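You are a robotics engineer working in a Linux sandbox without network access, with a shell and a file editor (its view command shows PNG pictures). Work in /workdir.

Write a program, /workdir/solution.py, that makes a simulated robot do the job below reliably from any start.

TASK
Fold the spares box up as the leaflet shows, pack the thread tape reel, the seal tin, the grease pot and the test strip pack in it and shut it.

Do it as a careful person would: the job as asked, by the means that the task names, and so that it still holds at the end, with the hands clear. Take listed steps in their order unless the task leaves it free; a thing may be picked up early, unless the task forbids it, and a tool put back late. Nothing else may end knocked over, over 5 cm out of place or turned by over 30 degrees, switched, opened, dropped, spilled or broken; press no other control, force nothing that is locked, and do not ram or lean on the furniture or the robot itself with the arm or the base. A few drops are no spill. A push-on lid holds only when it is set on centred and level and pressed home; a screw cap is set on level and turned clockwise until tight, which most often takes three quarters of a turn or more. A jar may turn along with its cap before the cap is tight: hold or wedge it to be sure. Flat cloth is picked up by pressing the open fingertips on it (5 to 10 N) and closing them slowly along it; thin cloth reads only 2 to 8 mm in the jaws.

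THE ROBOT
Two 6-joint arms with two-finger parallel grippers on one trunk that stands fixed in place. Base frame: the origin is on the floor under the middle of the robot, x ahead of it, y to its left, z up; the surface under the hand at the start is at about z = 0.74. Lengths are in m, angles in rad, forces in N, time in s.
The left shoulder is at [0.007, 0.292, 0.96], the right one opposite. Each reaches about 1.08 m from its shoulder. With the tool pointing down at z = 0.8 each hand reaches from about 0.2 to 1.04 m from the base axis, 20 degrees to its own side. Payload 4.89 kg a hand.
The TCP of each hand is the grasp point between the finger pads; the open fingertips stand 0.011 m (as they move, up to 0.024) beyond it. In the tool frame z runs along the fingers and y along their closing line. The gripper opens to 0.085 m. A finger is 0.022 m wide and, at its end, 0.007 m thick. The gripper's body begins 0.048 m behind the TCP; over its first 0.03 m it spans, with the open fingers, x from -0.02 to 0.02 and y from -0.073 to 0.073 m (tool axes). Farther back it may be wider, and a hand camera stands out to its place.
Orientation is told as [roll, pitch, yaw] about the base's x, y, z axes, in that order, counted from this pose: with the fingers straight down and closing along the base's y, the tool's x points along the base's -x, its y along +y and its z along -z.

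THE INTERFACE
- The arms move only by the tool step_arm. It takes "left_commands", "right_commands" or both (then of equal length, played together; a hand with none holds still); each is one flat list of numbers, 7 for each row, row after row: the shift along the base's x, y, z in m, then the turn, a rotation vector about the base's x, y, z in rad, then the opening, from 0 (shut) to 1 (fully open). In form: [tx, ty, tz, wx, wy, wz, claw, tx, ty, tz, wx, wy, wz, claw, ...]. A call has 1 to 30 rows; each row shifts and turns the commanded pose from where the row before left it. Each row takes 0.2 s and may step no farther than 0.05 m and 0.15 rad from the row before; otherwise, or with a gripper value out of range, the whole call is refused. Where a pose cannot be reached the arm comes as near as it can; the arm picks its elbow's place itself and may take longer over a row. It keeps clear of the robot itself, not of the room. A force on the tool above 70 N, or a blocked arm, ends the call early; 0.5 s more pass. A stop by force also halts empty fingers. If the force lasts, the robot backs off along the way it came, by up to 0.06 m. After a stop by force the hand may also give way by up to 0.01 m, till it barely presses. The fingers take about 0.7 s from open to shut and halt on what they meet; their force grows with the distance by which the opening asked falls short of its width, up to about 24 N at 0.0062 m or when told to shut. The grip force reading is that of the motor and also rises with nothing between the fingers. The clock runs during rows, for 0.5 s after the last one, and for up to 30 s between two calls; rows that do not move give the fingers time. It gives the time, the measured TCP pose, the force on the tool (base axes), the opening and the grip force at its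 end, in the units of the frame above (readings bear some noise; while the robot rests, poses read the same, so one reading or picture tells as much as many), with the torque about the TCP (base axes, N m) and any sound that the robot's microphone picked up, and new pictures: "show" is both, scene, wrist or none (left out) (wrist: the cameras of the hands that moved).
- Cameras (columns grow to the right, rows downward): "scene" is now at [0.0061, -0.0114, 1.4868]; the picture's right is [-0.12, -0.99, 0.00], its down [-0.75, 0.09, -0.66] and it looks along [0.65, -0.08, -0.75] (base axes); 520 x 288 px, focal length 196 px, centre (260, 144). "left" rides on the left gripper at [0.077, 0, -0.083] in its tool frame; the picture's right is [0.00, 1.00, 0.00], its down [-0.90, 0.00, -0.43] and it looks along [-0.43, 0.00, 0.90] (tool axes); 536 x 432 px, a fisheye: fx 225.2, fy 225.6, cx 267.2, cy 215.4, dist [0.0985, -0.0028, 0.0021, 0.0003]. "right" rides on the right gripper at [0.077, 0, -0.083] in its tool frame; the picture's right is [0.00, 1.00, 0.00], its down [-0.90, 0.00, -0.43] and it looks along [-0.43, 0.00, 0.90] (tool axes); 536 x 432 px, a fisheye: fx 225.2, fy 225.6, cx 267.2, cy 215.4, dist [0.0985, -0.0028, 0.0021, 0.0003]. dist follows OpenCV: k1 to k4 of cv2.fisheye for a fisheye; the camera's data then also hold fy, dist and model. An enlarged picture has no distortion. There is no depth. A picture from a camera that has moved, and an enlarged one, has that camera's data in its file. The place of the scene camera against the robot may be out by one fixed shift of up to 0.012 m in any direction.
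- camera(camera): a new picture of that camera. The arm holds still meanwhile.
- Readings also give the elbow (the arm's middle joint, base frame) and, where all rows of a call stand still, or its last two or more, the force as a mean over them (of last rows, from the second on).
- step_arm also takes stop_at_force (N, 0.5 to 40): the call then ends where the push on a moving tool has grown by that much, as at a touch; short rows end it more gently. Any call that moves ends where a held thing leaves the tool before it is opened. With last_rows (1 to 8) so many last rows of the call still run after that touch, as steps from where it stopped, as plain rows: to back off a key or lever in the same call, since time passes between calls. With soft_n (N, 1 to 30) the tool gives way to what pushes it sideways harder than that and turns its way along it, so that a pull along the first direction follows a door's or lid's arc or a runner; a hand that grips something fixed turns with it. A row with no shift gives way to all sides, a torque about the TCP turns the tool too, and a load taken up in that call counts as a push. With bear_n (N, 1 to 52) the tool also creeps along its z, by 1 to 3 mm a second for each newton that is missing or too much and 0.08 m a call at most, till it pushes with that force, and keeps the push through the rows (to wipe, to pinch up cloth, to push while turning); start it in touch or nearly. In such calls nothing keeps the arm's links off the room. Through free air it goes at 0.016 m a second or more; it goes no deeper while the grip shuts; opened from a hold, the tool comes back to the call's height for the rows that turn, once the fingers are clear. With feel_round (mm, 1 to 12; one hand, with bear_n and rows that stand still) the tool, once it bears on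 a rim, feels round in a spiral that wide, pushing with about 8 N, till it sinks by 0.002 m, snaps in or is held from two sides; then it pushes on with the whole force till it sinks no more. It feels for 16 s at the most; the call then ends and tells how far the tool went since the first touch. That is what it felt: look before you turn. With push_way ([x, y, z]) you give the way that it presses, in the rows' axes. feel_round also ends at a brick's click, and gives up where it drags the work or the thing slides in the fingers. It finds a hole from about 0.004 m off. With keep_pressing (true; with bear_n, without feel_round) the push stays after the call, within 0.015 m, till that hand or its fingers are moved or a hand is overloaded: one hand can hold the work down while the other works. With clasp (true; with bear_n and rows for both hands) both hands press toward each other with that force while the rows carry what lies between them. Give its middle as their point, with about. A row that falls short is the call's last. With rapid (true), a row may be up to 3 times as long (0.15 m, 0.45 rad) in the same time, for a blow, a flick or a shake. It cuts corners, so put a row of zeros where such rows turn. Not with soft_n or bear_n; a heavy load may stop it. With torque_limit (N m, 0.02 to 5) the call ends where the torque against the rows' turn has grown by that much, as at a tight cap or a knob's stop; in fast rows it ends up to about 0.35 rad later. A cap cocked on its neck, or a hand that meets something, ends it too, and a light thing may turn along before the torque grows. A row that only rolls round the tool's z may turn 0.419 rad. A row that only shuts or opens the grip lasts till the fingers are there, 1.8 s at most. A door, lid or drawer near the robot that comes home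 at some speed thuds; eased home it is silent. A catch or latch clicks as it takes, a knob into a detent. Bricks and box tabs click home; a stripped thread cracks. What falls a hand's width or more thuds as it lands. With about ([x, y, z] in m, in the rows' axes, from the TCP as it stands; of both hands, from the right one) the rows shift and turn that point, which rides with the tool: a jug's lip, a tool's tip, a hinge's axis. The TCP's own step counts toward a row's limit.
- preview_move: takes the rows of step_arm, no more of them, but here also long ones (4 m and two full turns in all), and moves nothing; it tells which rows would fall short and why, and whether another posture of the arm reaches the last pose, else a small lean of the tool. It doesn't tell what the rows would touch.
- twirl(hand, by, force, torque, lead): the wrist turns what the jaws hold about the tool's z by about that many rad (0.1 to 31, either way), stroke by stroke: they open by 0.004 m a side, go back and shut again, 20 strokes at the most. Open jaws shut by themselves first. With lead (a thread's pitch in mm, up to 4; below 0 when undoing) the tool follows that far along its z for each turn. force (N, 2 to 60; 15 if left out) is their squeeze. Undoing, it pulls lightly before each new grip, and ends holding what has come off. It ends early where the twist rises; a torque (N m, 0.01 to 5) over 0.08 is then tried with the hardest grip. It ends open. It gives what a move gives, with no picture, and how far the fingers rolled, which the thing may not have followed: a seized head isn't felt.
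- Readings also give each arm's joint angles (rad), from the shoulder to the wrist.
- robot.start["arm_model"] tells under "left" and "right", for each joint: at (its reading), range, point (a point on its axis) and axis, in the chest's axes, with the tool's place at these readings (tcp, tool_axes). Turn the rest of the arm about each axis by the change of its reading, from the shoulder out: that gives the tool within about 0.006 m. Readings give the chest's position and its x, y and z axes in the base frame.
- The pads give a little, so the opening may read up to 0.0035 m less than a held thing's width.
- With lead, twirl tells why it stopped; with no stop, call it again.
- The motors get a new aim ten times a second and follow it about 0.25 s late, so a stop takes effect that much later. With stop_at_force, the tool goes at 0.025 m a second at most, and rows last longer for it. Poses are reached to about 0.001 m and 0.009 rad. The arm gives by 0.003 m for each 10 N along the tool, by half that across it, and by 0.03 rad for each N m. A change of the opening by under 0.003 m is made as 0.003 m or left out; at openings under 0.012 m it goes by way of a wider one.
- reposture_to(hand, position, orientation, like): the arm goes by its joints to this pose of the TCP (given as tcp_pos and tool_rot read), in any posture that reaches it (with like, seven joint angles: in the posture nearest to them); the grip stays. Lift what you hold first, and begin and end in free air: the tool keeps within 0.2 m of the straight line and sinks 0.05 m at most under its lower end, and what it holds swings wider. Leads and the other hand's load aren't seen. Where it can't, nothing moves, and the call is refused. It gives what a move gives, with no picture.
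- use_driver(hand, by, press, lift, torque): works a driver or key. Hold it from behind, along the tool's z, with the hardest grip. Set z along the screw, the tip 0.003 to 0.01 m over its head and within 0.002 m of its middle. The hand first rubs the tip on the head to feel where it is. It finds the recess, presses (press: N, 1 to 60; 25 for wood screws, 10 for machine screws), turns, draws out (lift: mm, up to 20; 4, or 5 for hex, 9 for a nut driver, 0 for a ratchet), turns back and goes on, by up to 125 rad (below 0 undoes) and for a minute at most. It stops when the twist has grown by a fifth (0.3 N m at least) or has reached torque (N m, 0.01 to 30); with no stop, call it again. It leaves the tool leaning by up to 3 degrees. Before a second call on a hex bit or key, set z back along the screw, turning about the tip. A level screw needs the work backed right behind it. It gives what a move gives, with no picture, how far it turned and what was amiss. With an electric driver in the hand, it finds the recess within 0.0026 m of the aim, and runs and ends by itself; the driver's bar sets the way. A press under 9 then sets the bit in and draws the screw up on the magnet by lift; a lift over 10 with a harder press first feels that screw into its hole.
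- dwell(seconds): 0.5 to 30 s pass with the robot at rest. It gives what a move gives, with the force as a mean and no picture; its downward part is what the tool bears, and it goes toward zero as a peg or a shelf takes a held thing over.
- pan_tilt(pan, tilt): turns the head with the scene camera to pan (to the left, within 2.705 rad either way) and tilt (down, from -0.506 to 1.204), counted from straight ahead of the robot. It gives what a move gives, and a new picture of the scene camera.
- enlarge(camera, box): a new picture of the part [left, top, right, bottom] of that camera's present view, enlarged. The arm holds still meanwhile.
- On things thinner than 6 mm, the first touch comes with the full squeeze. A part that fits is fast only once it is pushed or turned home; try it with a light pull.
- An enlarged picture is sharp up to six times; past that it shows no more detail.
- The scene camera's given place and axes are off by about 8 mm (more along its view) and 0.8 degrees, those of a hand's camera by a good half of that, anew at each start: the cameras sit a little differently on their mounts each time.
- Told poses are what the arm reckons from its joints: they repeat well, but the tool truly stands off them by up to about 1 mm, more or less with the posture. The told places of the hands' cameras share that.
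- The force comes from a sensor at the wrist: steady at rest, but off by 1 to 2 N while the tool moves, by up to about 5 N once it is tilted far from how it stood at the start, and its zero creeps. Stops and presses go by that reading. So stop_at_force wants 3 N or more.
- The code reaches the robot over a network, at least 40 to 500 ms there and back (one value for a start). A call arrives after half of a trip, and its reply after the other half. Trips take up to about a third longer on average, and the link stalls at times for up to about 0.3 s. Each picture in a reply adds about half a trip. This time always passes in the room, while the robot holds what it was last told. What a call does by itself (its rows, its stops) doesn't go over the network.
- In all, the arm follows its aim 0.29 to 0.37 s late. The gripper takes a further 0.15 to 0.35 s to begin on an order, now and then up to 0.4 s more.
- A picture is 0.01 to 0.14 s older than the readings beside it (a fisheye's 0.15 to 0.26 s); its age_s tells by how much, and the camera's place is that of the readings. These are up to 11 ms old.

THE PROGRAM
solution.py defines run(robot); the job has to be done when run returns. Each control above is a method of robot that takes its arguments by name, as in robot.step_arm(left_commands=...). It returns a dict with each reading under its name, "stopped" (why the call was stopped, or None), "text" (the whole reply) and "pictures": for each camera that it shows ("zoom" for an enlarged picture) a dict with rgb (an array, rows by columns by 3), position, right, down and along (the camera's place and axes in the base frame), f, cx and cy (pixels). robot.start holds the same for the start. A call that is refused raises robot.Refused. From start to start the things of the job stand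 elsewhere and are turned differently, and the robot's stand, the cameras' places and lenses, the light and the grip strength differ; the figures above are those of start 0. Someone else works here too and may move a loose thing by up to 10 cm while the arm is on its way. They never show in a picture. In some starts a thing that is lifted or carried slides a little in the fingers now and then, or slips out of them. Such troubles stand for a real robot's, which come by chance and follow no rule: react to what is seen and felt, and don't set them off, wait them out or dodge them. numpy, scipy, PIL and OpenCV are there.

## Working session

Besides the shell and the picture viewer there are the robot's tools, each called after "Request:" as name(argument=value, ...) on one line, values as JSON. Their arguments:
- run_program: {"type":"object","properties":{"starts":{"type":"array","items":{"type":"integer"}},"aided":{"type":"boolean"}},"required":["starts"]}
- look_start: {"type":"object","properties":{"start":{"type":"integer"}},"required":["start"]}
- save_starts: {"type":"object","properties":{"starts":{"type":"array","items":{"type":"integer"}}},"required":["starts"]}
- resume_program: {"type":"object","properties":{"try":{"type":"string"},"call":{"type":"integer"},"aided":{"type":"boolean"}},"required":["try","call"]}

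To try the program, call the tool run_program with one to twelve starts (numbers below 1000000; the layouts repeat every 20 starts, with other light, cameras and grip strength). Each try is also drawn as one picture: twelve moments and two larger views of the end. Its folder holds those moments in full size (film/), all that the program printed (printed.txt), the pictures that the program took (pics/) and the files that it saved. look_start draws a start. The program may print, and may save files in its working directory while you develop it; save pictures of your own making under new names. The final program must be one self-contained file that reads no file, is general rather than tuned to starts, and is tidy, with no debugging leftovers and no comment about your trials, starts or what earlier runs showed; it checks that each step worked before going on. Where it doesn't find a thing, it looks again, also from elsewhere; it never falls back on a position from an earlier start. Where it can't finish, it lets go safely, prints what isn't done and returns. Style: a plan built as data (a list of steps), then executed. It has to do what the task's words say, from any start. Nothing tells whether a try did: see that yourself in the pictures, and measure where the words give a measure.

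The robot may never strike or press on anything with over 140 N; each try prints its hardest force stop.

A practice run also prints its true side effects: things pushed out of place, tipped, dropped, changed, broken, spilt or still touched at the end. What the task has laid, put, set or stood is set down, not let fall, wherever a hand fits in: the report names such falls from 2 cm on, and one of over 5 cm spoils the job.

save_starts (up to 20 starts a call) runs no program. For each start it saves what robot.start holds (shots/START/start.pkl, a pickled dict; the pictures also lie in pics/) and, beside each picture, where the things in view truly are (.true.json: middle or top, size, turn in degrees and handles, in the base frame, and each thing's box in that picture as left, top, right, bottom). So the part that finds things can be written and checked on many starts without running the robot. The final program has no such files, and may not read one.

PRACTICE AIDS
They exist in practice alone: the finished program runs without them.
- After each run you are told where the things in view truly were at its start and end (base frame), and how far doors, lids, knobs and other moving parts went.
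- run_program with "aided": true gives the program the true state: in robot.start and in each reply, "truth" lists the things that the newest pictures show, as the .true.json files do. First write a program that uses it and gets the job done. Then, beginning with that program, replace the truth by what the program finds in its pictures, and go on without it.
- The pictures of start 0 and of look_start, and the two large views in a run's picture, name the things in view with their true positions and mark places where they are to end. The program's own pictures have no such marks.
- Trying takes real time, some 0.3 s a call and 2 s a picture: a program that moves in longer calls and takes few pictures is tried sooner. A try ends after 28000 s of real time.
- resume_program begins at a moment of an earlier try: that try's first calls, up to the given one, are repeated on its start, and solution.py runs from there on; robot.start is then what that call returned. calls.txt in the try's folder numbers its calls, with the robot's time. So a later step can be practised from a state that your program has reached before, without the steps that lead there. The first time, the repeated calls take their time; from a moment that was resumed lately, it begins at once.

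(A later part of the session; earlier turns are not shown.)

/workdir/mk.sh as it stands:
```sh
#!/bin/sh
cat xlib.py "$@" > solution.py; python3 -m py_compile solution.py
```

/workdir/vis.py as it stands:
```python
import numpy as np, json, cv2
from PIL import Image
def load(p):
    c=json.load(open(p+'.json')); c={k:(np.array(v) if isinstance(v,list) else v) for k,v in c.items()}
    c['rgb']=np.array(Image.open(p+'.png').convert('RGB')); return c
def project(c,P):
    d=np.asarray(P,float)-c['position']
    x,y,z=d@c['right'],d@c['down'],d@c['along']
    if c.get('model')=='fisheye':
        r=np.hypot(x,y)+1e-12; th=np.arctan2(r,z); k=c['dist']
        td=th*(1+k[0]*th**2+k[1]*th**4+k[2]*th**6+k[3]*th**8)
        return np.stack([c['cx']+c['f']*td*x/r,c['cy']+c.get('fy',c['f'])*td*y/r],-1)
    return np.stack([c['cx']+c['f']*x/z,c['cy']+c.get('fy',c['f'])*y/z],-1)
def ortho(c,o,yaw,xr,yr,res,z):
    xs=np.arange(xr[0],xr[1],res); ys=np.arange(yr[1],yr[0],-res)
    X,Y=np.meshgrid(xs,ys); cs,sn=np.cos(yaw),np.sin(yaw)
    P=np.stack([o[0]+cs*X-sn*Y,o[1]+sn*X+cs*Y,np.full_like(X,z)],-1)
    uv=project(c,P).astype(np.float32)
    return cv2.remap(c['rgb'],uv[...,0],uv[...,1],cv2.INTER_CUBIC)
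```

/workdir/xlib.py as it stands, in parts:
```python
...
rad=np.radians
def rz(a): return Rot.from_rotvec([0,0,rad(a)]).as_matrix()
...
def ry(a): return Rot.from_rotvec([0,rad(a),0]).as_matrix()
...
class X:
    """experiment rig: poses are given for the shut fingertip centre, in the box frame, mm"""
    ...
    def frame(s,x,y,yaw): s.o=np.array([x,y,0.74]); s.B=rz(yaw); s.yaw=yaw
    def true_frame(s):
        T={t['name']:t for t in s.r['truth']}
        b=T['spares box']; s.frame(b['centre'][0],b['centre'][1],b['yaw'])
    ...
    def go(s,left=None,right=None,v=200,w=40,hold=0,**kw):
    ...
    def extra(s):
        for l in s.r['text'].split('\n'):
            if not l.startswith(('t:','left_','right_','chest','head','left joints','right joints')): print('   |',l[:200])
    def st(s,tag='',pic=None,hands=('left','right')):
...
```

Request:
run_program(starts=[2], aided=true)

```text
start 2: the program ran to its end; ended at 60 s after 36 calls; force stops 0; side effects: sb box is still touched; picture: runs/005_start2/film.png
truly, at the start (base frame, m): spares box middle [0.604, -0.03, 0.741], turned -102.0 degrees; thread tape reel middle [0.752, -0.375, 0.752], turned 89.0 degrees; spares box inside top [0.605, -0.031, 0.743], turned -102.0 degrees; seal tin middle [0.754, -0.28, 0.753], turned 89.0 degrees; grease pot middle [0.652, -0.373, 0.753], turned 89.0 degrees; test strip pack middle [0.649, -0.278, 0.752], turned 89.0 degrees; spares box front wall middle [0.511, -0.01, 0.741], turned to -0.0 degrees (shut 90.0, open 0.0); spares box left front ear middle [0.53, 0.093, 0.741], turned to -0.0 degrees (shut 90.0, open 0.0); spares box left side middle [0.626, 0.072, 0.741], turned to -0.0 degrees (shut 90.0, open 0.0); spares box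 wall top middle [0.484, -0.005, 0.741], turned to -0.0 degrees (shut 90.0, open 0.0); spares box inner wall middle [0.458, 0.001, 0.741], turned to 0.0 degrees (shut 90.0, open 0.0); spares box back wall middle [0.697, -0.05, 0.741], turned to -0.0 degrees (shut 90.0, open 0.0); spares box right front ear middle [0.487, -0.113, 0.741], turned to -0.0 degrees (shut 90.0, open 0.0); spares box left back ear middle [0.718, 0.052, 0.741], turned to 0.0 degrees (shut 90.0, open 0.0); spares box right side middle [0.582, -0.133, 0.741], turned to -0.0 degrees (shut 90.0, open 0.0); goods tray middle [0.683, -0.324, 0.745], turned 89.0 degrees
truly, at the end (base frame, m): spares box middle [0.606, -0.027, 0.741], turned -102.0 degrees; thread tape reel middle [0.752, -0.375, 0.752], turned 89.0 degrees; spares box inside top [0.608, -0.028, 0.743], turned -102.0 degrees; seal tin middle [0.754, -0.28, 0.753], turned 89.0 degrees; test strip pack middle [0.649, -0.278, 0.752], turned 89.0 degrees; spares box right side middle [0.584, -0.13, 0.742], turned to 0.4 degrees (shut 90.0, open 0.0); spares box left side middle [0.628, 0.075, 0.743], turned to 4.2 degrees (shut 90.0, open 0.0); spares box right back ear middle [0.677, -0.15, 0.742], turned to 0.0 degrees (shut 90.0, open 0.0); spares box right front ear middle [0.489, -0.11, 0.742], turned to 0.0 degrees (shut 90.0, open 0.0); spares box front wall middle [0.513, -0.008, 0.742], turned to 0.0 degrees (shut 90.0, open 0.0); spares box back wall middle [0.699, -0.047, 0.741], turned to 0.0 degrees (shut 90.0, open 0.0); spares box left front ear middle [0.532, 0.095, 0.743], turned to 0.0 degrees (shut 90.0, open 0.0); spares box left back ear middle [0.72, 0.056, 0.743], turned to 0.0 degrees (shut 90.0, open 0.0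); spares box wall top middle [0.486, -0.002, 0.742], turned to -0.0 degrees (shut 90.0, open 0.0); spares box inner wall middle [0.46, 0.003, 0.742], turned to -0.0 degrees (shut 90.0, open 0.0); spares box right lid wing middle [0.77, -0.159, 0.742], turned to 0.0 degrees (shut 90.0, open 0.0)
truly, parts that move: spares box front wall turns from 90 (shut) to 0 (open) degrees: -0 at the start, -0 to -0 on the way, 0 at the end; spares box left front ear turns from 90 (shut) to 0 (open) degrees: -0 at the start, -0 to -0 on the way, 0 at the end; spares box left side turns from 90 (shut) to 0 (open) degrees: -0 at the start, -0 to 13.9 on the way, 4.2 at the end; spares box wall top turns from 90 (shut) to 0 (open) degrees: -0 at the start, -0 to -0 on the way, -0 at the end; spares box inner wall turns from 90 (shut) to 0 (open) degrees: 0 at the start, 0 to 0 on the way, -0 at the end; spares box back wall turns from 90 (shut) to 0 (open) degrees: -0 at the start, -0 to 0.1 on the way, 0 at the end; spares box right front ear turns from 90 (shut) to 0 (open) degrees: -0 at the start, -0 to -0 on the way, 0 at the end; spares box left back ear turns from 90 (shut) to 0 (open) degrees: 0 at the start, 0 to 0 on the way, 0 at the end
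above t5 L[-110.2,0.6,10.0] F[0.2,0.6,0.1] R[50.8,-0.2,6.4] F[-1.0,-0.8,0.4] box[0,0,1] 0 tilt0
press t7 L[-110.0,0.0,10.6] F[0.1,0.7,0.1] R[46.1,0.8,3.5] F[3.9,-3.1,13.6] box[-2,1,1] 0 tilt0
z2 t10 L[-109.9,0.1,3.0] F[0.3,-0.9,1.3] box[-2,1,1] 0 tilt0
z1 t12 L[-109.9,0.1,2.9] F[-0.1,-0.5,3.8] box[-2,1,1] 0 tilt0
z0 t14 L[-109.9,0.1,2.8] F[0.1,-0.8,5.9] box[-2,2,1] 0 tilt0
z-1 t16 L[-109.9,0.1,2.8] F[-0.6,-1.7,8.4] box[-2,2,1] 0 tilt0
z-2 t18 L[-109.9,0.1,2.8] F[-0.5,-1.4,8.4] box[-2,2,1] 0 tilt0
z2 t22 L[-141.8,-0.1,2.7] F[0.4,0.5,-0.4] box[-2,2,1] 0 tilt0
z1 t24 L[-141.9,-0.2,1.8] F[0.3,0.1,-0.1] box[-2,2,1] 0 tilt0
z0 t26 L[-141.5,0.1,0.4] F[-0.0,0.6,0.0] box[-2,2,1] 0 tilt0
z-1 t28 L[-141.5,-0.1,-0.1] F[0.0,0.4,1.2] box[-2,2,1] 0 tilt0
z-2 t29 L[-141.5,-0.1,-0.1] F[-0.0,0.2,4.4] box[-2,2,1] 0 tilt0
up t33 L[-139.4,0.1,0.0] F[0.6,0.6,0.0] box[-2,2,1] 0 tilt0
in-136 t35 L[-136.9,-0.2,0.2] F[-2.9,0.3,-0.2] box[-3,1,1] 0 tilt0
in-135 t37 L[-136.7,-0.2,0.3] F[-4.4,0.8,-0.5] box[-2,2,1] 0 tilt0
in-134 t39 L[-136.1,-0.1,0.2] F[-6.2,0.3,-0.4] box[-2,2,1] 0 tilt0
a5 t41 L[-136.1,-0.1,2.9] F[-6.7,1.2,-1.8] LS=3 box[-2,2,1] 0 tilt0
a10 t43 L[-135.7,-0.1,6.5] F[-5.8,1.1,-2.7] LS=8 box[-2,2,1] 0 tilt0
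a20 t46 L[-134.6,-0.3,12.7] F[-6.7,0.4,-2.6] LS=14 box[-2,2,2] 0 tilt0
a30 t48 L[-128.2,0.6,20.8] F[0.6,0.1,0.3] LS=4 box[-2,2,1] 0 tilt0
a45 t50 L[-120.9,0.4,29.5] F[0.6,1.0,-0.8] LS=4 box[-2,2,1] 0 tilt0
a60 t52 L[-111.8,0.7,35.9] F[0.5,0.3,-1.0] LS=4 box[-2,2,1] 0 tilt0
a75 t54 L[-100.6,0.1,40.6] F[0.7,0.7,-0.7] LS=4 box[-2,2,1] 0 tilt0
a90 t56 L[-89.5,0.8,41.9] F[-0.0,0.7,-0.5] LS=4 box[-2,2,1] 0 tilt0
released t59 L[-139.3,-0.2,40.2] F[0.6,0.5,-0.7] R[45.2,1.5,3.4] F[2.0,-2.1,15.1] LS=4 box[-3,1,1] 0 tilt0
```

```bash
cd /workdir; cat > e1.py <<'E'
def run(robot):
    x=X(robot); x.true_frame()
    D=rz(90)   # fingers close along box x, camera toward the front
    RH=ry(30)@D; L=('left',)
    x.go(left=[((-150,0,150),D,0)],right=[((150,0,200),RH,0)])
    x.go(left=[((-142,0,10),D,0)],right=[((-10,0,9),RH,0)],hold=2); x.st('above')
    x.go(left=[((-142,0,-0.5),D,0)],right=[((-10,0,-3),RH,0)],v=20,hold=3); x.st('press')
    def edge(r,a,n,tilt):
        # finger's leading edge at radius r along the panel, n off its mid-plane (outward), shovel tilt
        e=np.array([-81.5-r*np.cos(rad(a))-n*np.sin(rad(a)),0,1.5+r*np.sin(rad(a))-n*np.cos(rad(a))])
        R=ry(-tilt)
        return (e-R@[7,0,0],R@D,0)
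    x.go(left=[edge(40,0,2,0)],v=20,hold=3); x.st('in')
    x.go(left=[edge(40,a,2,0) for a in (7,14)],v=30,hold=3); x.st('14','z')
    x.go(left=[edge(40,a,2,0) for a in (21,28)],v=30,hold=3); x.st('28','z')
    x.go(left=[edge(55,20,2,0),edge(52,8,2,20)],v=60,hold=3); x.st('rel','z',L)
    x.go(left=[edge(42,10,2,20),edge(38,25,1.5,20)],v=30,hold=3); x.st('under','z',L)
    a0=25
    for a1 in (45,70,90,100,110,120):
        tl=lambda a: np.interp(a,[0,80,120],[20,20,0])
        x.go(left=[edge(36,a,1.5,tl(a)) for a in np.linspace(a0,a1,5)],v=40,hold=3); x.st(f'push{a1}','z',L)
        a0=max(a1-45,12)
        x.go(left=[edge(36,a,1.5,tl(a)) for a in np.linspace(a1,a0,5)],v=60,hold=3); x.st('rel','z',L)
    x.r=robot.dwell(seconds=20); x.st('20s','z')
    x.r=robot.dwell(seconds=30); x.st('50s','z')
E
./mk.sh e1.py
```

```text
(no output)
```

Request:
run_program(starts=[2], aided=true)

```text
start 2: the program ran to its end; ended at 116 s after 40 calls; force stops 0; side effects: sb box is still touched; picture: runs/006_start2/film.png
truly, at the start (base frame, m): spares box middle [0.604, -0.03, 0.741], turned -102.0 degrees; thread tape reel middle [0.752, -0.375, 0.752], turned 89.0 degrees; spares box inside top [0.605, -0.031, 0.743], turned -102.0 degrees; seal tin middle [0.754, -0.28, 0.753], turned 89.0 degrees; grease pot middle [0.652, -0.373, 0.753], turned 89.0 degrees; test strip pack middle [0.649, -0.278, 0.752], turned 89.0 degrees; spares box front wall middle [0.511, -0.01, 0.741], turned to -0.0 degrees (shut 90.0, open 0.0); spares box left front ear middle [0.53, 0.093, 0.741], turned to -0.0 degrees (shut 90.0, open 0.0); spares box left side middle [0.626, 0.072, 0.741], turned to -0.0 degrees (shut 90.0, open 0.0); spares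 box wall top middle [0.484, -0.005, 0.741], turned to -0.0 degrees (shut 90.0, open 0.0); spares box inner wall middle [0.458, 0.001, 0.741], turned to 0.0 degrees (shut 90.0, open 0.0); spares box back wall middle [0.697, -0.05, 0.741], turned to -0.0 degrees (shut 90.0, open 0.0); spares box right front ear middle [0.487, -0.113, 0.741], turned to -0.0 degrees (shut 90.0, open 0.0); spares box left back ear middle [0.718, 0.052, 0.741], turned to 0.0 degrees (shut 90.0, open 0.0); spares box right side middle [0.582, -0.133, 0.741], turned to -0.0 degrees (shut 90.0, open 0.0); goods tray middle [0.683, -0.324, 0.745], turned 89.0 degrees
truly, at the end (base frame, m): spares box middle [0.605, -0.031, 0.741], turned -102.0 degrees; thread tape reel middle [0.752, -0.375, 0.752], turned 89.0 degrees; spares box inside top [0.606, -0.032, 0.743], turned -102.0 degrees; seal tin middle [0.754, -0.28, 0.753], turned 89.0 degrees; grease pot middle [0.652, -0.373, 0.753], turned 89.0 degrees; test strip pack middle [0.649, -0.278, 0.752], turned 89.0 degrees; spares box left side middle [0.626, 0.072, 0.744], turned to 5.5 degrees (shut 90.0, open 0.0); spares box back wall middle [0.698, -0.051, 0.741], turned to 0.0 degrees (shut 90.0, open 0.0); spares box front wall middle [0.511, -0.012, 0.742], turned to 0.0 degrees (shut 90.0, open 0.0); spares box right side middle [0.583, -0.134, 0.742], turned to 0.0 degrees (shut 90.0, open 0.0); spares box left back ear middle [0.719, 0.052, 0.744], turned to 0.0 degrees (shut 90.0, open 0.0); spares box left front ear middle [0.531, 0.091, 0.744], turned to 0.0 degrees (shut 90.0, open 0.0); spares box wall top middle [0.485, -0.006, 0.742], turned to -0.0 degrees (shut 90.0, open 0.0); spares box right back ear middle [0.676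, -0.153, 0.742], turned to 0.0 degrees (shut 90.0, open 0.0); spares box right front ear middle [0.488, -0.114, 0.742], turned to 0.0 degrees (shut 90.0, open 0.0); spares box inner wall middle [0.459, -0.001, 0.742], turned to -0.0 degrees (shut 90.0, open 0.0)
truly, parts that move: spares box front wall turns from 90 (shut) to 0 (open) degrees: -0 at the start, -0 to -0 on the way, 0 at the end; spares box left front ear turns from 90 (shut) to 0 (open) degrees: -0 at the start, -0 to -0 on the way, 0 at the end; spares box left side turns from 90 (shut) to 0 (open) degrees: -0 at the start, -0 to 22.9 on the way, 5.5 at the end; spares box wall top turns from 90 (shut) to 0 (open) degrees: -0 at the start, -0 to -0 on the way, -0 at the end; spares box inner wall turns from 90 (shut) to 0 (open) degrees: 0 at the start, 0 to 0 on the way, -0 at the end; spares box back wall turns from 90 (shut) to 0 (open) degrees: -0 at the start, -0 to -0 on the way, 0 at the end; spares box right front ear turns from 90 (shut) to 0 (open) degrees: -0 at the start, -0 to -0 on the way, 0 at the end; spares box left back ear turns from 90 (shut) to 0 (open) degrees: 0 at the start, 0 to 0 on the way, 0 at the end
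above t5 L[-141.4,0.5,10.2] F[0.0,0.3,0.2] R[-9.9,0.1,8.9] F[-1.0,-0.2,0.4] box[0,0,1] 0 tilt0
press t7 L[-141.7,0.2,0.0] F[0.6,0.6,1.3] R[-10.0,0.1,3.4] F[0.5,-4.1,14.6] box[0,0,1] 0 tilt0
in t10 L[-132.2,0.4,0.1] F[-10.7,-0.0,2.9] R[-9.2,0.1,3.7] F[2.1,-3.4,14.8] box[1,0,1] 0 tilt0
14 t12 L[-130.9,0.3,8.5] F[-9.0,0.8,-2.0] R[-9.1,0.3,3.7] F[2.9,-3.5,15.1] LS=11 box[1,0,1] 0 tilt0
28 t14 L[-127.9,0.4,17.9] F[-9.7,0.8,-1.3] R[-8.9,0.3,3.7] F[3.2,-3.3,15.2] LS=23 box[1,0,1] 0 tilt0
rel t17 L[-139.3,0.3,4.3] F[0.1,1.0,-1.7] LS=7 box[1,0,1] 0 tilt0
under t20 L[-122.9,0.6,14.2] F[-0.4,1.5,-1.3] LS=7 box[2,0,1] 0 tilt0
push45 t24 L[-114.4,0.6,23.8] F[-0.1,1.4,-2.0] LS=7 box[2,0,1] 0 tilt0
rel t27 L[-123.4,0.6,5.6] F[-0.5,1.6,0.0] LS=3 box[2,0,1] 0 tilt0
push70 t31 L[-101.8,0.4,33.2] F[-0.1,1.6,-1.2] LS=5 box[2,0,1] 0 tilt0
rel t34 L[-120.9,0.2,13.3] F[0.2,1.1,-0.8] LS=5 box[2,0,1] 0 tilt0
push90 t38 L[-89.8,0.6,35.6] F[-0.5,1.2,-1.1] LS=5 box[2,0,1] 0 tilt0
rel t41 L[-114.9,0.4,23.8] F[0.3,1.8,-1.9] LS=5 box[2,0,1] 0 tilt0
push100 t45 L[-83.4,0.4,36.3] F[-0.6,0.5,-1.6] LS=5 box[2,0,1] 0 tilt0
rel t48 L[-109.9,0.4,28.3] F[0.4,1.2,-1.3] LS=5 box[2,0,1] 0 tilt0
push110 t52 L[-77.6,-0.0,35.9] F[0.5,0.3,-0.6] LS=5 box[2,0,1] 0 tilt0
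rel t55 L[-104.6,0.5,31.8] F[-0.2,1.0,-1.5] LS=5 box[2,0,1] 0 tilt0
push120 t59 L[-71.8,0.3,34.1] F[0.5,0.7,0.2] LS=5 box[2,1,1] 0 tilt0
rel t62 L[-98.7,0.8,34.5] F[0.3,1.2,-1.6] LS=5 box[2,1,1] 0 tilt0
20s t84 L[-98.6,0.8,34.5] F[0.4,1.1,-1.7] R[-9.8,1.0,3.5] F[0.6,-1.6,14.5] LS=6 box[1,1,1] 0 tilt0
50s t115 L[-98.6,0.8,34.5] F[0.5,1.3,-1.8] R[-10.2,1.2,3.5] F[-0.3,-1.1,14.1] LS=6 box[1,1,1] 0 tilt0
```

```bash
cd /workdir; python3 - <<'E'
s=open('e1.py').read()
a=s.index("    x.go(left=[edge(40,a,2,0) for a in (7,14)]"); b=s.index("        tl=lambda")
s=s[:a]+'''    x.go(left=[edge(40,a,2,0) for a in (7,14,21,28,35,42)],v=30,hold=3); x.st('42','z')
    x.go(left=[edge(55,32,2,0),edge(52,4,2,20)],v=60,hold=3); x.st('rel','z',L)
    x.go(left=[edge(40,5,2,20),edge(37,25,1.5,20)],v=30,hold=3); x.st('under','z',L)
    a0=25
    for a1 in (60,90,105,120,130):
'''+s[b:]
s=s.replace("a0=max(a1-45,12)","a0=max(a1-65,12)").replace("    x.r=robot.dwell(seconds=30); x.st('50s','z')\n","").replace("[0,80,120],[20,20,0]","[0,80,120],[20,20,5]")
open('e1.py','w').write(s)
E
./mk.sh e1.py
```

```text
(no output)
```

Request:
run_program(starts=[2], aided=true)

```text
start 2: the program ran to its end; ended at 77 s after 32 calls; force stops 0; side effects: sb box is still touched; sb box left side is still touched; picture: runs/007_start2/film.png
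truly, at the start (base frame, m): spares box middle [0.604, -0.03, 0.741], turned -102.0 degrees; thread tape reel middle [0.752, -0.375, 0.752], turned 89.0 degrees; spares box inside top [0.605, -0.031, 0.743], turned -102.0 degrees; seal tin middle [0.754, -0.28, 0.753], turned 89.0 degrees; grease pot middle [0.652, -0.373, 0.753], turned 89.0 degrees; test strip pack middle [0.649, -0.278, 0.752], turned 89.0 degrees; spares box front wall middle [0.511, -0.01, 0.741], turned to -0.0 degrees (shut 90.0, open 0.0); spares box left front ear middle [0.53, 0.093, 0.741], turned to -0.0 degrees (shut 90.0, open 0.0); spares box left side middle [0.626, 0.072, 0.741], turned to -0.0 degrees (shut 90.0, open 0.0); spares box wall top middle [0.484, -0.005, 0.741], turned to -0.0 degrees (shut 90.0, open 0.0); spares box inner wall middle [0.458, 0.001, 0.741], turned to 0.0 degrees (shut 90.0, open 0.0); spares box back wall middle [0.697, -0.05, 0.741], turned to -0.0 degrees (shut 90.0, open 0.0); spares box right front ear middle [0.487, -0.113, 0.741], turned to -0.0 degrees (shut 90.0, open 0.0); spares box left back ear middle [0.718, 0.052, 0.741], turned to 0.0 degrees (shut 90.0, open 0.0); spares box right side middle [0.582, -0.133, 0.741], turned to -0.0 degrees (shut 90.0, open 0.0); goods tray middle [0.683, -0.324, 0.745], turned 89.0 degrees
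truly, at the end (base frame, m): spares box middle [0.605, -0.032, 0.741], turned -102.0 degrees; thread tape reel middle [0.752, -0.375, 0.752], turned 89.0 degrees; spares box inside top [0.606, -0.033, 0.743], turned -102.0 degrees; seal tin middle [0.754, -0.28, 0.753], turned 89.0 degrees; grease pot middle [0.652, -0.373, 0.753], turned 89.0 degrees; test strip pack middle [0.649, -0.278, 0.752], turned 89.0 degrees; spares box left side middle [0.623, 0.055, 0.764], turned to 70.5 degrees (shut 90.0, open 0.0); spares box back wall middle [0.698, -0.052, 0.741], turned to 0.0 degrees (shut 90.0, open 0.0); spares box front wall middle [0.511, -0.013, 0.742], turned to 0.0 degrees (shut 90.0, open 0.0); spares box left back ear middle [0.716, 0.035, 0.764], turned to 0.0 degrees (shut 90.0, open 0.0); spares box left front ear middle [0.528, 0.075, 0.764], turned to 0.0 degrees (shut 90.0, open 0.0); spares box right side middle [0.583, -0.135, 0.742], turned to 0.0 degrees (shut 90.0, open 0.0); spares box wall top middle [0.485, -0.007, 0.742], turned to -0.0 degrees (shut 90.0, open 0.0); spares box right back ear middle [0.676, -0.155, 0.742], turned to 0.0 degrees (shut 90.0, open 0.0); spares box right front ear middle [0.488, -0.115, 0.742], turned to 0.0 degrees (shut 90.0, open 0.0); spares box inner wall middle [0.459, -0.002, 0.742], turned to -0.0 degrees (shut 90.0, open 0.0)
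truly, parts that move: spares box front wall turns from 90 (shut) to 0 (open) degrees: -0 at the start, -0 to -0 on the way, 0 at the end; spares box left front ear turns from 90 (shut) to 0 (open) degrees: -0 at the start, -0 to -0 on the way, 0 at the end; spares box left side turns from 90 (shut) to 0 (open) degrees: -0 at the start, -0 to 124.2 on the way, 70.5 at the end; spares box wall top turns from 90 (shut) to 0 (open) degrees: -0 at the start, -0 to -0 on the way, -0 at the end; spares box inner wall turns from 90 (shut) to 0 (open) degrees: 0 at the start, 0 to 0 on the way, -0 at the end; spares box back wall turns from 90 (shut) to 0 (open) degrees: -0 at the start, -0 to -0 on the way, 0 at the end; spares box right front ear turns from 90 (shut) to 0 (open) degrees: -0 at the start, -0 to -0 on the way, 0 at the end; spares box left back ear turns from 90 (shut) to 0 (open) degrees: 0 at the start, 0 to 0 on the way, 0 at the end
above t5 L[-141.4,0.5,10.2] F[0.0,0.3,0.2] R[-9.9,0.1,8.9] F[-1.0,-0.2,0.4] box[0,0,1] 0 tilt0
press t7 L[-141.7,0.2,0.0] F[0.6,0.6,1.3] R[-10.0,0.1,3.4] F[0.5,-4.1,14.6] box[0,0,1] 0 tilt0
in t10 L[-132.2,0.4,0.1] F[-10.7,-0.0,2.9] R[-9.2,0.1,3.7] F[2.1,-3.4,14.8] box[1,0,1] 0 tilt0
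42 t12 L[-122.5,0.3,27.1] F[-9.5,0.1,0.9] R[-8.9,0.4,3.7] F[3.5,-3.2,15.1] LS=36 box[1,0,1] 0 tilt0
rel t16 L[-139.6,-0.0,1.3] F[0.3,1.7,1.2] LS=14 box[1,0,1] 0 tilt0
under t19 L[-126.3,0.2,14.7] F[-13.5,1.2,1.8] LS=32 box[4,1,1] 0 tilt0
push60 t22 L[-108.8,0.2,31.0] F[-6.7,1.1,2.2] LS=62 box[4,1,1] 0 tilt0
rel t25 L[-123.0,0.1,5.2] F[-1.0,1.2,-1.8] LS=34 box[3,1,1] 0 tilt0
push90 t29 L[-89.7,0.3,35.9] F[-3.3,0.9,-2.3] LS=89 box[3,1,1] 0 tilt0
rel t32 L[-121.1,0.6,13.4] F[0.2,1.3,-0.8] LS=46 box[3,1,1] 0 tilt0
push105 t36 L[-80.3,0.1,35.8] F[-3.4,0.4,-2.6] LS=102 box[3,1,1] 0 tilt0
rel t40 L[-115.9,0.2,21.1] F[0.4,1.0,-1.5] LS=54 box[3,1,1] 0 tilt0
push120 t44 L[-72.0,0.0,33.1] F[-2.4,0.9,-0.1] LS=116 box[3,1,1] 0 tilt0
rel t47 L[-109.4,0.1,28.1] F[-0.5,0.7,-1.6] LS=63 box[3,2,1] 0 tilt0
push130 t51 L[-66.4,0.2,30.3] F[-2.6,0.7,-0.6] LS=124 box[3,2,1] 0 tilt0
rel t55 L[-104.1,0.3,31.6] F[-0.2,1.5,-1.5] LS=70 box[3,2,1] 0 tilt0
20s t76 L[-104.2,0.3,31.7] F[-0.2,1.4,-1.1] R[-9.1,1.1,3.6] F[2.1,-1.2,14.6] LS=70 box[2,1,1] 0 tilt0
```

```bash
cd /workdir
tail -4 runs/007_start2/calls.txt; cat > e2.py <<'E'
def run(robot):
    x=X(robot); x.frame(0.605,-0.032,-102)
    D=rz(90)
    RH=ry(30)@D; L=('left',)
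    def edge(r,a,n,tilt):
        e=np.array([-81.5-r*np.cos(rad(a))-n*np.sin(rad(a)),0,1.5+r*np.sin(rad(a))-n*np.cos(rad(a))])
        R=ry(-tilt)
        return (e-R@[7,0,0],R@D,0)
    x.go(left=[((-140,0,20),ry(-20)@D,0)],hold=3); x.st('free','z',L)
    x.go(right=[((-10,0,12),RH,0),((25,0,12),RH,0),((25,0,-5),RH,0)],v=60)
    tl=lambda a: np.interp(a,[0,80,120,180],[20,20,5,0])
    for a1,hold in ((125,20),(145,0),(165,0),(178,0),(178,20)):
        x.go(left=[edge(36,a,1.5,tl(a)) for a in np.linspace(50,a1,8)],v=70,hold=3); x.st(f'push{a1}','z',L)
        if hold: x.r=robot.dwell(seconds=hold); x.st('held',None,L)
        x.go(left=[edge(36,a,1.5,tl(a)) for a in np.linspace(a1,50,6)]+[((-140,0,20),ry(-20)@D,0)],v=100,hold=1); x.st('rel','z',L)
    x.r=robot.dwell(seconds=15); x.st('15s','z')
E
./mk.sh e2.py
```

```text
29 54.9 s step_arm
30 55.3 s enlarge
31 76.3 s dwell
32 76.7 s enlarge
```

Request:
resume_program(try="007_start2", call=29, aided=true)

```text
start 2: the program ran to its end; ended at 157 s after 28 calls; force stops 0; side effects: sb box is still touched; picture: runs/008_start2/film.png
truly, at the start (base frame, m): spares box middle [0.604, -0.03, 0.741], turned -102.0 degrees; thread tape reel middle [0.752, -0.375, 0.752], turned 89.0 degrees; spares box inside top [0.605, -0.031, 0.743], turned -102.0 degrees; seal tin middle [0.754, -0.28, 0.753], turned 89.0 degrees; grease pot middle [0.652, -0.373, 0.753], turned 89.0 degrees; test strip pack middle [0.649, -0.278, 0.752], turned 89.0 degrees; spares box front wall middle [0.511, -0.01, 0.741], turned to -0.0 degrees (shut 90.0, open 0.0); spares box left front ear middle [0.53, 0.093, 0.741], turned to -0.0 degrees (shut 90.0, open 0.0); spares box left side middle [0.626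, 0.072, 0.741], turned to -0.0 degrees (shut 90.0, open 0.0); spares box wall top middle [0.484, -0.005, 0.741], turned to -0.0 degrees (shut 90.0, open 0.0); spares box inner wall middle [0.458, 0.001, 0.741], turned to 0.0 degrees (shut 90.0, open 0.0); spares box back wall middle [0.697, -0.05, 0.741], turned to -0.0 degrees (shut 90.0, open 0.0); spares box right front ear middle [0.487, -0.113, 0.741], turned to -0.0 degrees (shut 90.0, open 0.0); spares box left back ear middle [0.718, 0.052, 0.741], turned to 0.0 degrees (shut 90.0, open 0.0); spares box right side middle [0.582, -0.133, 0.741], turned to -0.0 degrees (shut 90.0, open 0.0); goods tray middle [0.683, -0.324, 0.745], turned 89.0 degrees
truly, at the end (base frame, m): spares box middle [0.606, -0.036, 0.741], turned -102.0 degrees; thread tape reel middle [0.752, -0.375, 0.752], turned 89.0 degrees; spares box inside top [0.607, -0.037, 0.743], turned -102.0 degrees; seal tin middle [0.754, -0.28, 0.753], turned 89.0 degrees; grease pot middle [0.652, -0.373, 0.753], turned 89.0 degrees; test strip pack middle [0.649, -0.278, 0.752], turned 89.0 degrees; spares box left side middle [0.622, 0.041, 0.765], turned to 96.0 degrees (shut 90.0, open 0.0); spares box right side middle [0.584, -0.139, 0.742], turned to 0.0 degrees (shut 90.0, open 0.0); spares box front wall middle [0.513, -0.016, 0.742], turned to 0.0 degrees (shut 90.0, open 0.0); spares box left front ear middle [0.539, 0.08, 0.767], turned to -44.3 degrees (shut 90.0, open 0.0); spares box back wall middle [0.699, -0.056, 0.741], turned to 0.0 degrees (shut 90.0, open 0.0); spares box left back ear middle [0.711, 0.041, 0.767], turned to -44.3 degrees (shut 90.0, open 0.0); spares box right back ear middle [0.676, -0.159, 0.742], turned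 to 0.0 degrees (shut 90.0, open 0.0); spares box right front ear middle [0.488, -0.118, 0.742], turned to 0.0 degrees (shut 90.0, open 0.0); spares box wall top middle [0.486, -0.011, 0.742], turned to -0.0 degrees (shut 90.0, open 0.0); spares box inner wall middle [0.46, -0.005, 0.742], turned to -0.0 degrees (shut 90.0, open 0.0)
truly, parts that move: spares box front wall turns from 90 (shut) to 0 (open) degrees: -0 at the start, -0 to -0 on the way, 0 at the end; spares box left front ear turns from 90 (shut) to 0 (open) degrees: -0 at the start, -77.4 to -0 on the way, -44.3 at the end; spares box left side turns from 90 (shut) to 0 (open) degrees: -0 at the start, -0 to 160.4 on the way, 96 at the end; spares box wall top turns from 90 (shut) to 0 (open) degrees: -0 at the start, -0 to -0 on the way, -0 at the end; spares box inner wall turns from 90 (shut) to 0 (open) degrees: 0 at the start, 0 to 0 on the way, -0 at the end; spares box back wall turns from 90 (shut) to 0 (open) degrees: -0 at the start, -0 to -0 on the way, 0 at the end; spares box right front ear turns from 90 (shut) to 0 (open) degrees: -0 at the start, -0 to -0 on the way, 0 at the end; spares box left back ear turns from 90 (shut) to 0 (open) degrees: 0 at the start, -77.3 to 0 on the way, -44.3 at the end
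free t57 L[-140.0,-0.6,19.6] F[0.3,1.9,-1.9] LS=69 box[1,0,1] 0 tilt0
push125 t64 L[-69.3,-0.4,31.5] F[-1.8,2.2,1.0] LS=120 box[3,0,1] 0 tilt0
held t85 L[-69.3,-0.5,31.4] F[-0.9,1.9,0.7] LS=119 box[3,1,1] 0 tilt0
rel t88 L[-140.1,-0.4,19.8] F[0.6,1.4,-1.5] LS=69 box[3,1,1] 0 tilt0
push145 t92 L[-60.2,0.2,24.5] F[-2.5,0.1,4.7] LS=136 LFE=-2 LBE=-2 box[3,1,1] 0 tilt0
rel t96 L[-139.7,-0.1,19.4] F[0.3,1.0,-2.0] LS=76 LFE=-1 LBE=-1 box[3,1,1] 0 tilt0
push165 t100 L[-55.7,0.4,18.8] F[-6.9,-2.5,15.4] LS=148 LFE=-30 LBE=-30 box[3,1,1] 0 tilt0
rel t103 L[-139.6,-0.3,19.8] F[0.3,1.2,-1.1] LS=83 LFE=-13 LBE=-13 box[3,1,1] 0 tilt0
push178 t108 L[-53.1,-0.0,12.3] F[-4.5,-3.1,18.4] LS=160 LFE=-75 LBE=-75 box[4,1,1] 0 tilt0
rel t111 L[-139.9,0.1,19.5] F[0.7,1.3,-1.6] LS=90 LFE=-37 LBE=-37 box[4,1,1] 0 tilt0
push178 t116 L[-53.4,-0.0,11.7] F[-6.2,-4.4,18.4] LS=160 LFE=-77 LBE=-77 box[4,1,1] 0 tilt0
held t137 L[-52.9,0.6,11.8] F[-4.6,-2.2,18.0] LS=160 LFE=-77 LBE=-77 box[4,1,1] 0 tilt0
rel t140 L[-140.1,-0.1,19.6] F[0.4,1.2,-1.4] LS=96 LFE=-44 LBE=-44 box[4,2,1] 0 tilt0
15s t156 L[-140.0,-0.1,19.5] F[0.3,1.3,-1.4] R[23.5,0.9,3.2] F[-0.9,-3.6,32.4] LS=96 LFE=-44 LBE=-44 box[4,2,1] 0 tilt0
```

```bash
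cd /workdir
python3 - <<'E'
from vis import *
M=[]
for s in range(20):
    o=ortho(load(f'shots/{s}/pics/000_scene'),[0,0],np.radians(-90),(-.75,.75),(.2,1.3),0.004,0.74).copy()
    for y in np.arange(-.6,.7,.2):
        for x in np.arange(.4,1.3,.2): cv2.circle(o,(int((.75-y)/.004),int((1.3-x)/.004)),1,(255,0,255),-1)
    cv2.circle(o,(int(.75/.004),int(.7/.004)),3,(255,0,0),-1)
    cv2.putText(o,str(s),(5,20),0,.7,(255,255,0),2)
    M.append(o)
Image.fromarray(np.vstack([np.hstack(M[i:i+4]) for i in range(0,20,4)])).save('v/a.png')
E
```

```text
(no output)
```

View /workdir/v/a.png

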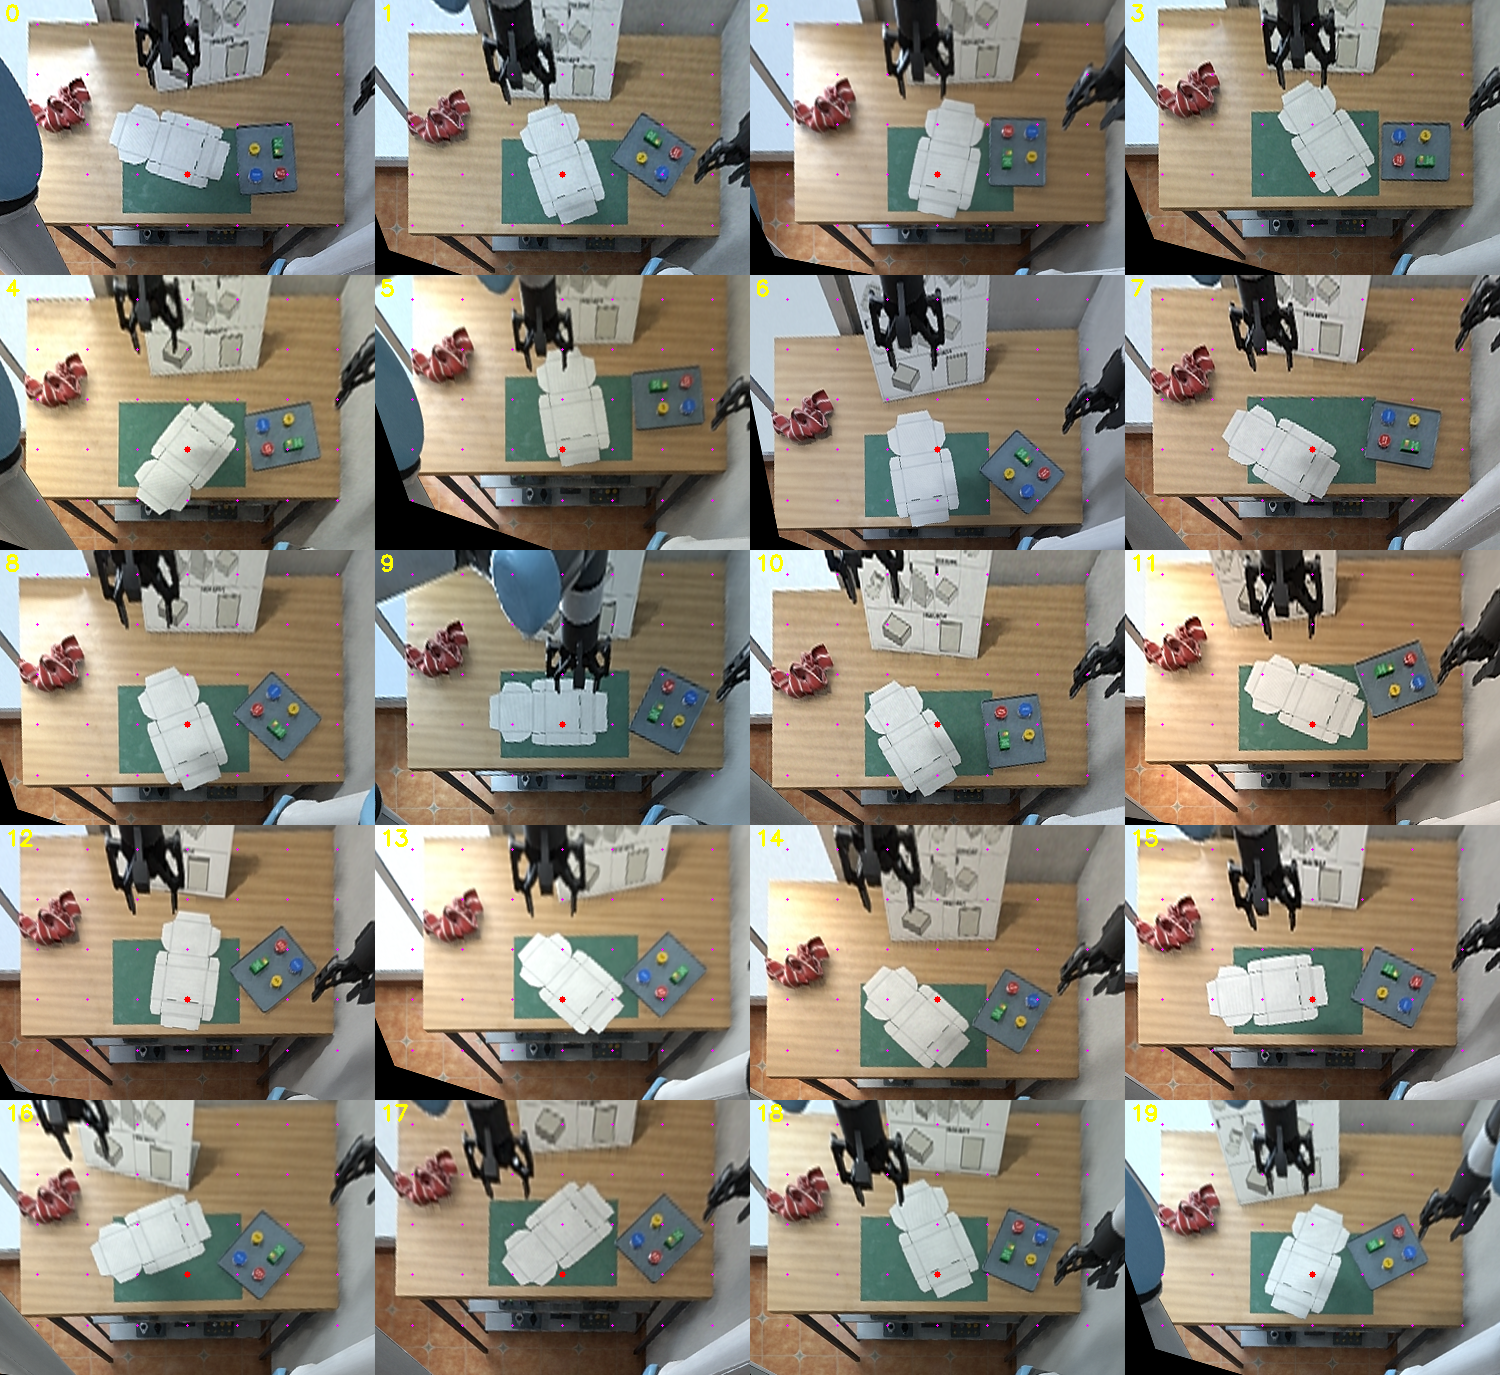

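```bash
cd /workdir
cat > p1.py <<'E'
def lean(az,t): return Rot.from_rotvec(rad(t)*np.array([-np.sin(rad(az)),np.cos(rad(az)),0])).as_matrix()
def flap_paths(H,az,w,spin,end,z0=0,ease=np.eye(3)):
    e=np.array([np.cos(rad(az)),np.sin(rad(az)),0]); H=np.array([*H,z0]); Z=np.array([0,0,1.])
    def at(d,z,t=0,extra=np.eye(3)):
        R=extra@lean(az,t); return (H+e*d+Z*z+R@e*7,R@rz(spin),0)
    c=lambda a:np.cos(rad(a)); s=lambda a:np.sin(rad(a))
    r=w-6.5
    pry=[at(r*c(a)+2*s(a),1.6+r*s(a)-2*c(a)) for a in (0,0,7,14,21,28,35,42)]
    back=[at(w+5,r*s(35)),at(w+5,2,8),at(w+5,1.5,8)]
    k=w*0.23
    up=[at(w-6,1.5,8)]+[at((w-4)*c(a)+1.5*s(a),1.5+w*s(a)-k,8) for a in (20,30,40,50,60,70,80)]
    over=[at((w-k)*c(a)+1.5*s(a),1.5+(w-k)*s(a)-1.5*c(a),8,ease) for a in np.linspace(90,end,6)]
    return pry,back,up,over,at
def ear_path(sx,sy,side,spin,end,r=40,z=9,ease=np.eye(3)):
    up=np.array([sx*np.cos(rad(side)),0,np.sin(rad(side))]); inw=np.array([-sx*np.sin(rad(side)),0,np.cos(rad(side))]); al=np.array([0,sy,0.])
    H=np.array([sx*81.5,sy*68,1.5])+up*6; R=ease@rz(spin); P=[]
    for a in np.linspace(0,end,10):
        d=al*np.cos(rad(a))+inw*np.sin(rad(a)); n=al*np.sin(rad(a))-inw*np.cos(rad(a))
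        p=H+d*r+n*(1.5+11*abs(n@R[:,0])+7*abs(n@R[:,1])); p[2]=z; P.append((p,R,0))
    p0=P[0][0]+[sx*22,0,0]
    return [(p0+[0,0,65],R,0),(p0,R,0)],P,[P[-2],P[-3],(P[-4][0]+[0,0,5],R,0),(P[-4][0]+[0,0,65],R,0)]
E
cat > e1.py <<'E'
def run(robot):
    x=X(robot); x.true_frame()
    RH=lean(-90,32)@rz(90); LH=lean(90,32)@rz(-90)
    x.go(left=[((-142,10,120),rz(-90),0)],right=[((0,-150,150),RH,0)])
    x.go(left=[((-142,10,15),rz(-90),0)],right=[((0,-25,20),RH,0)])
    x.go(right=[((0,-25,-2),RH,0)],v=30)
    for sx in (-1,1):
        pry,back,up,over,at=flap_paths((sx*81.5,10),90-90*sx,47,-90,146,ease=lean(90,8))
        x.go(left=[at(54,70),at(54,8)]); x.go(left=[at(54,-2.5)],v=25,hold=1); x.st('touch')
        x.go(left=[at(54,-0.4)]+pry,v=35); x.st('pry')
        x.go(left=back+up+over,v=60); x.st('over','z')
        x.go(left=over[::-2]+[at(15,70)],v=120); x.st('rel','z')
    for sx in (1,-1):
        a,b,c=ear_path(sx,1,80,-90,160,r=36,ease=lean(90,8))
        x.go(left=a); x.go(left=b,v=70); x.st('ear','z'); x.go(left=c,v=120); x.st('rel','z')
    x.go(left=[((0,60,75),LH,0),((0,25,20),LH,0)]); x.go(left=[((0,25,-2),LH,0)],v=30); x.st('hold')
    x.go(right=[((0,-25,20),RH,0),((0,-70,75),RH,0),((0,-110,80),lean(-90,8)@rz(90),0)])
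    for sx in (1,-1):
        a,b,c=ear_path(sx,-1,80,90,135,ease=lean(-90,8))
        x.go(right=a); x.go(right=b,v=70); x.st('ear','z'); x.go(right=c,v=120); x.st('rel','z')
E
./mk.sh p1.py e1.py
```

```text
(no output)
```

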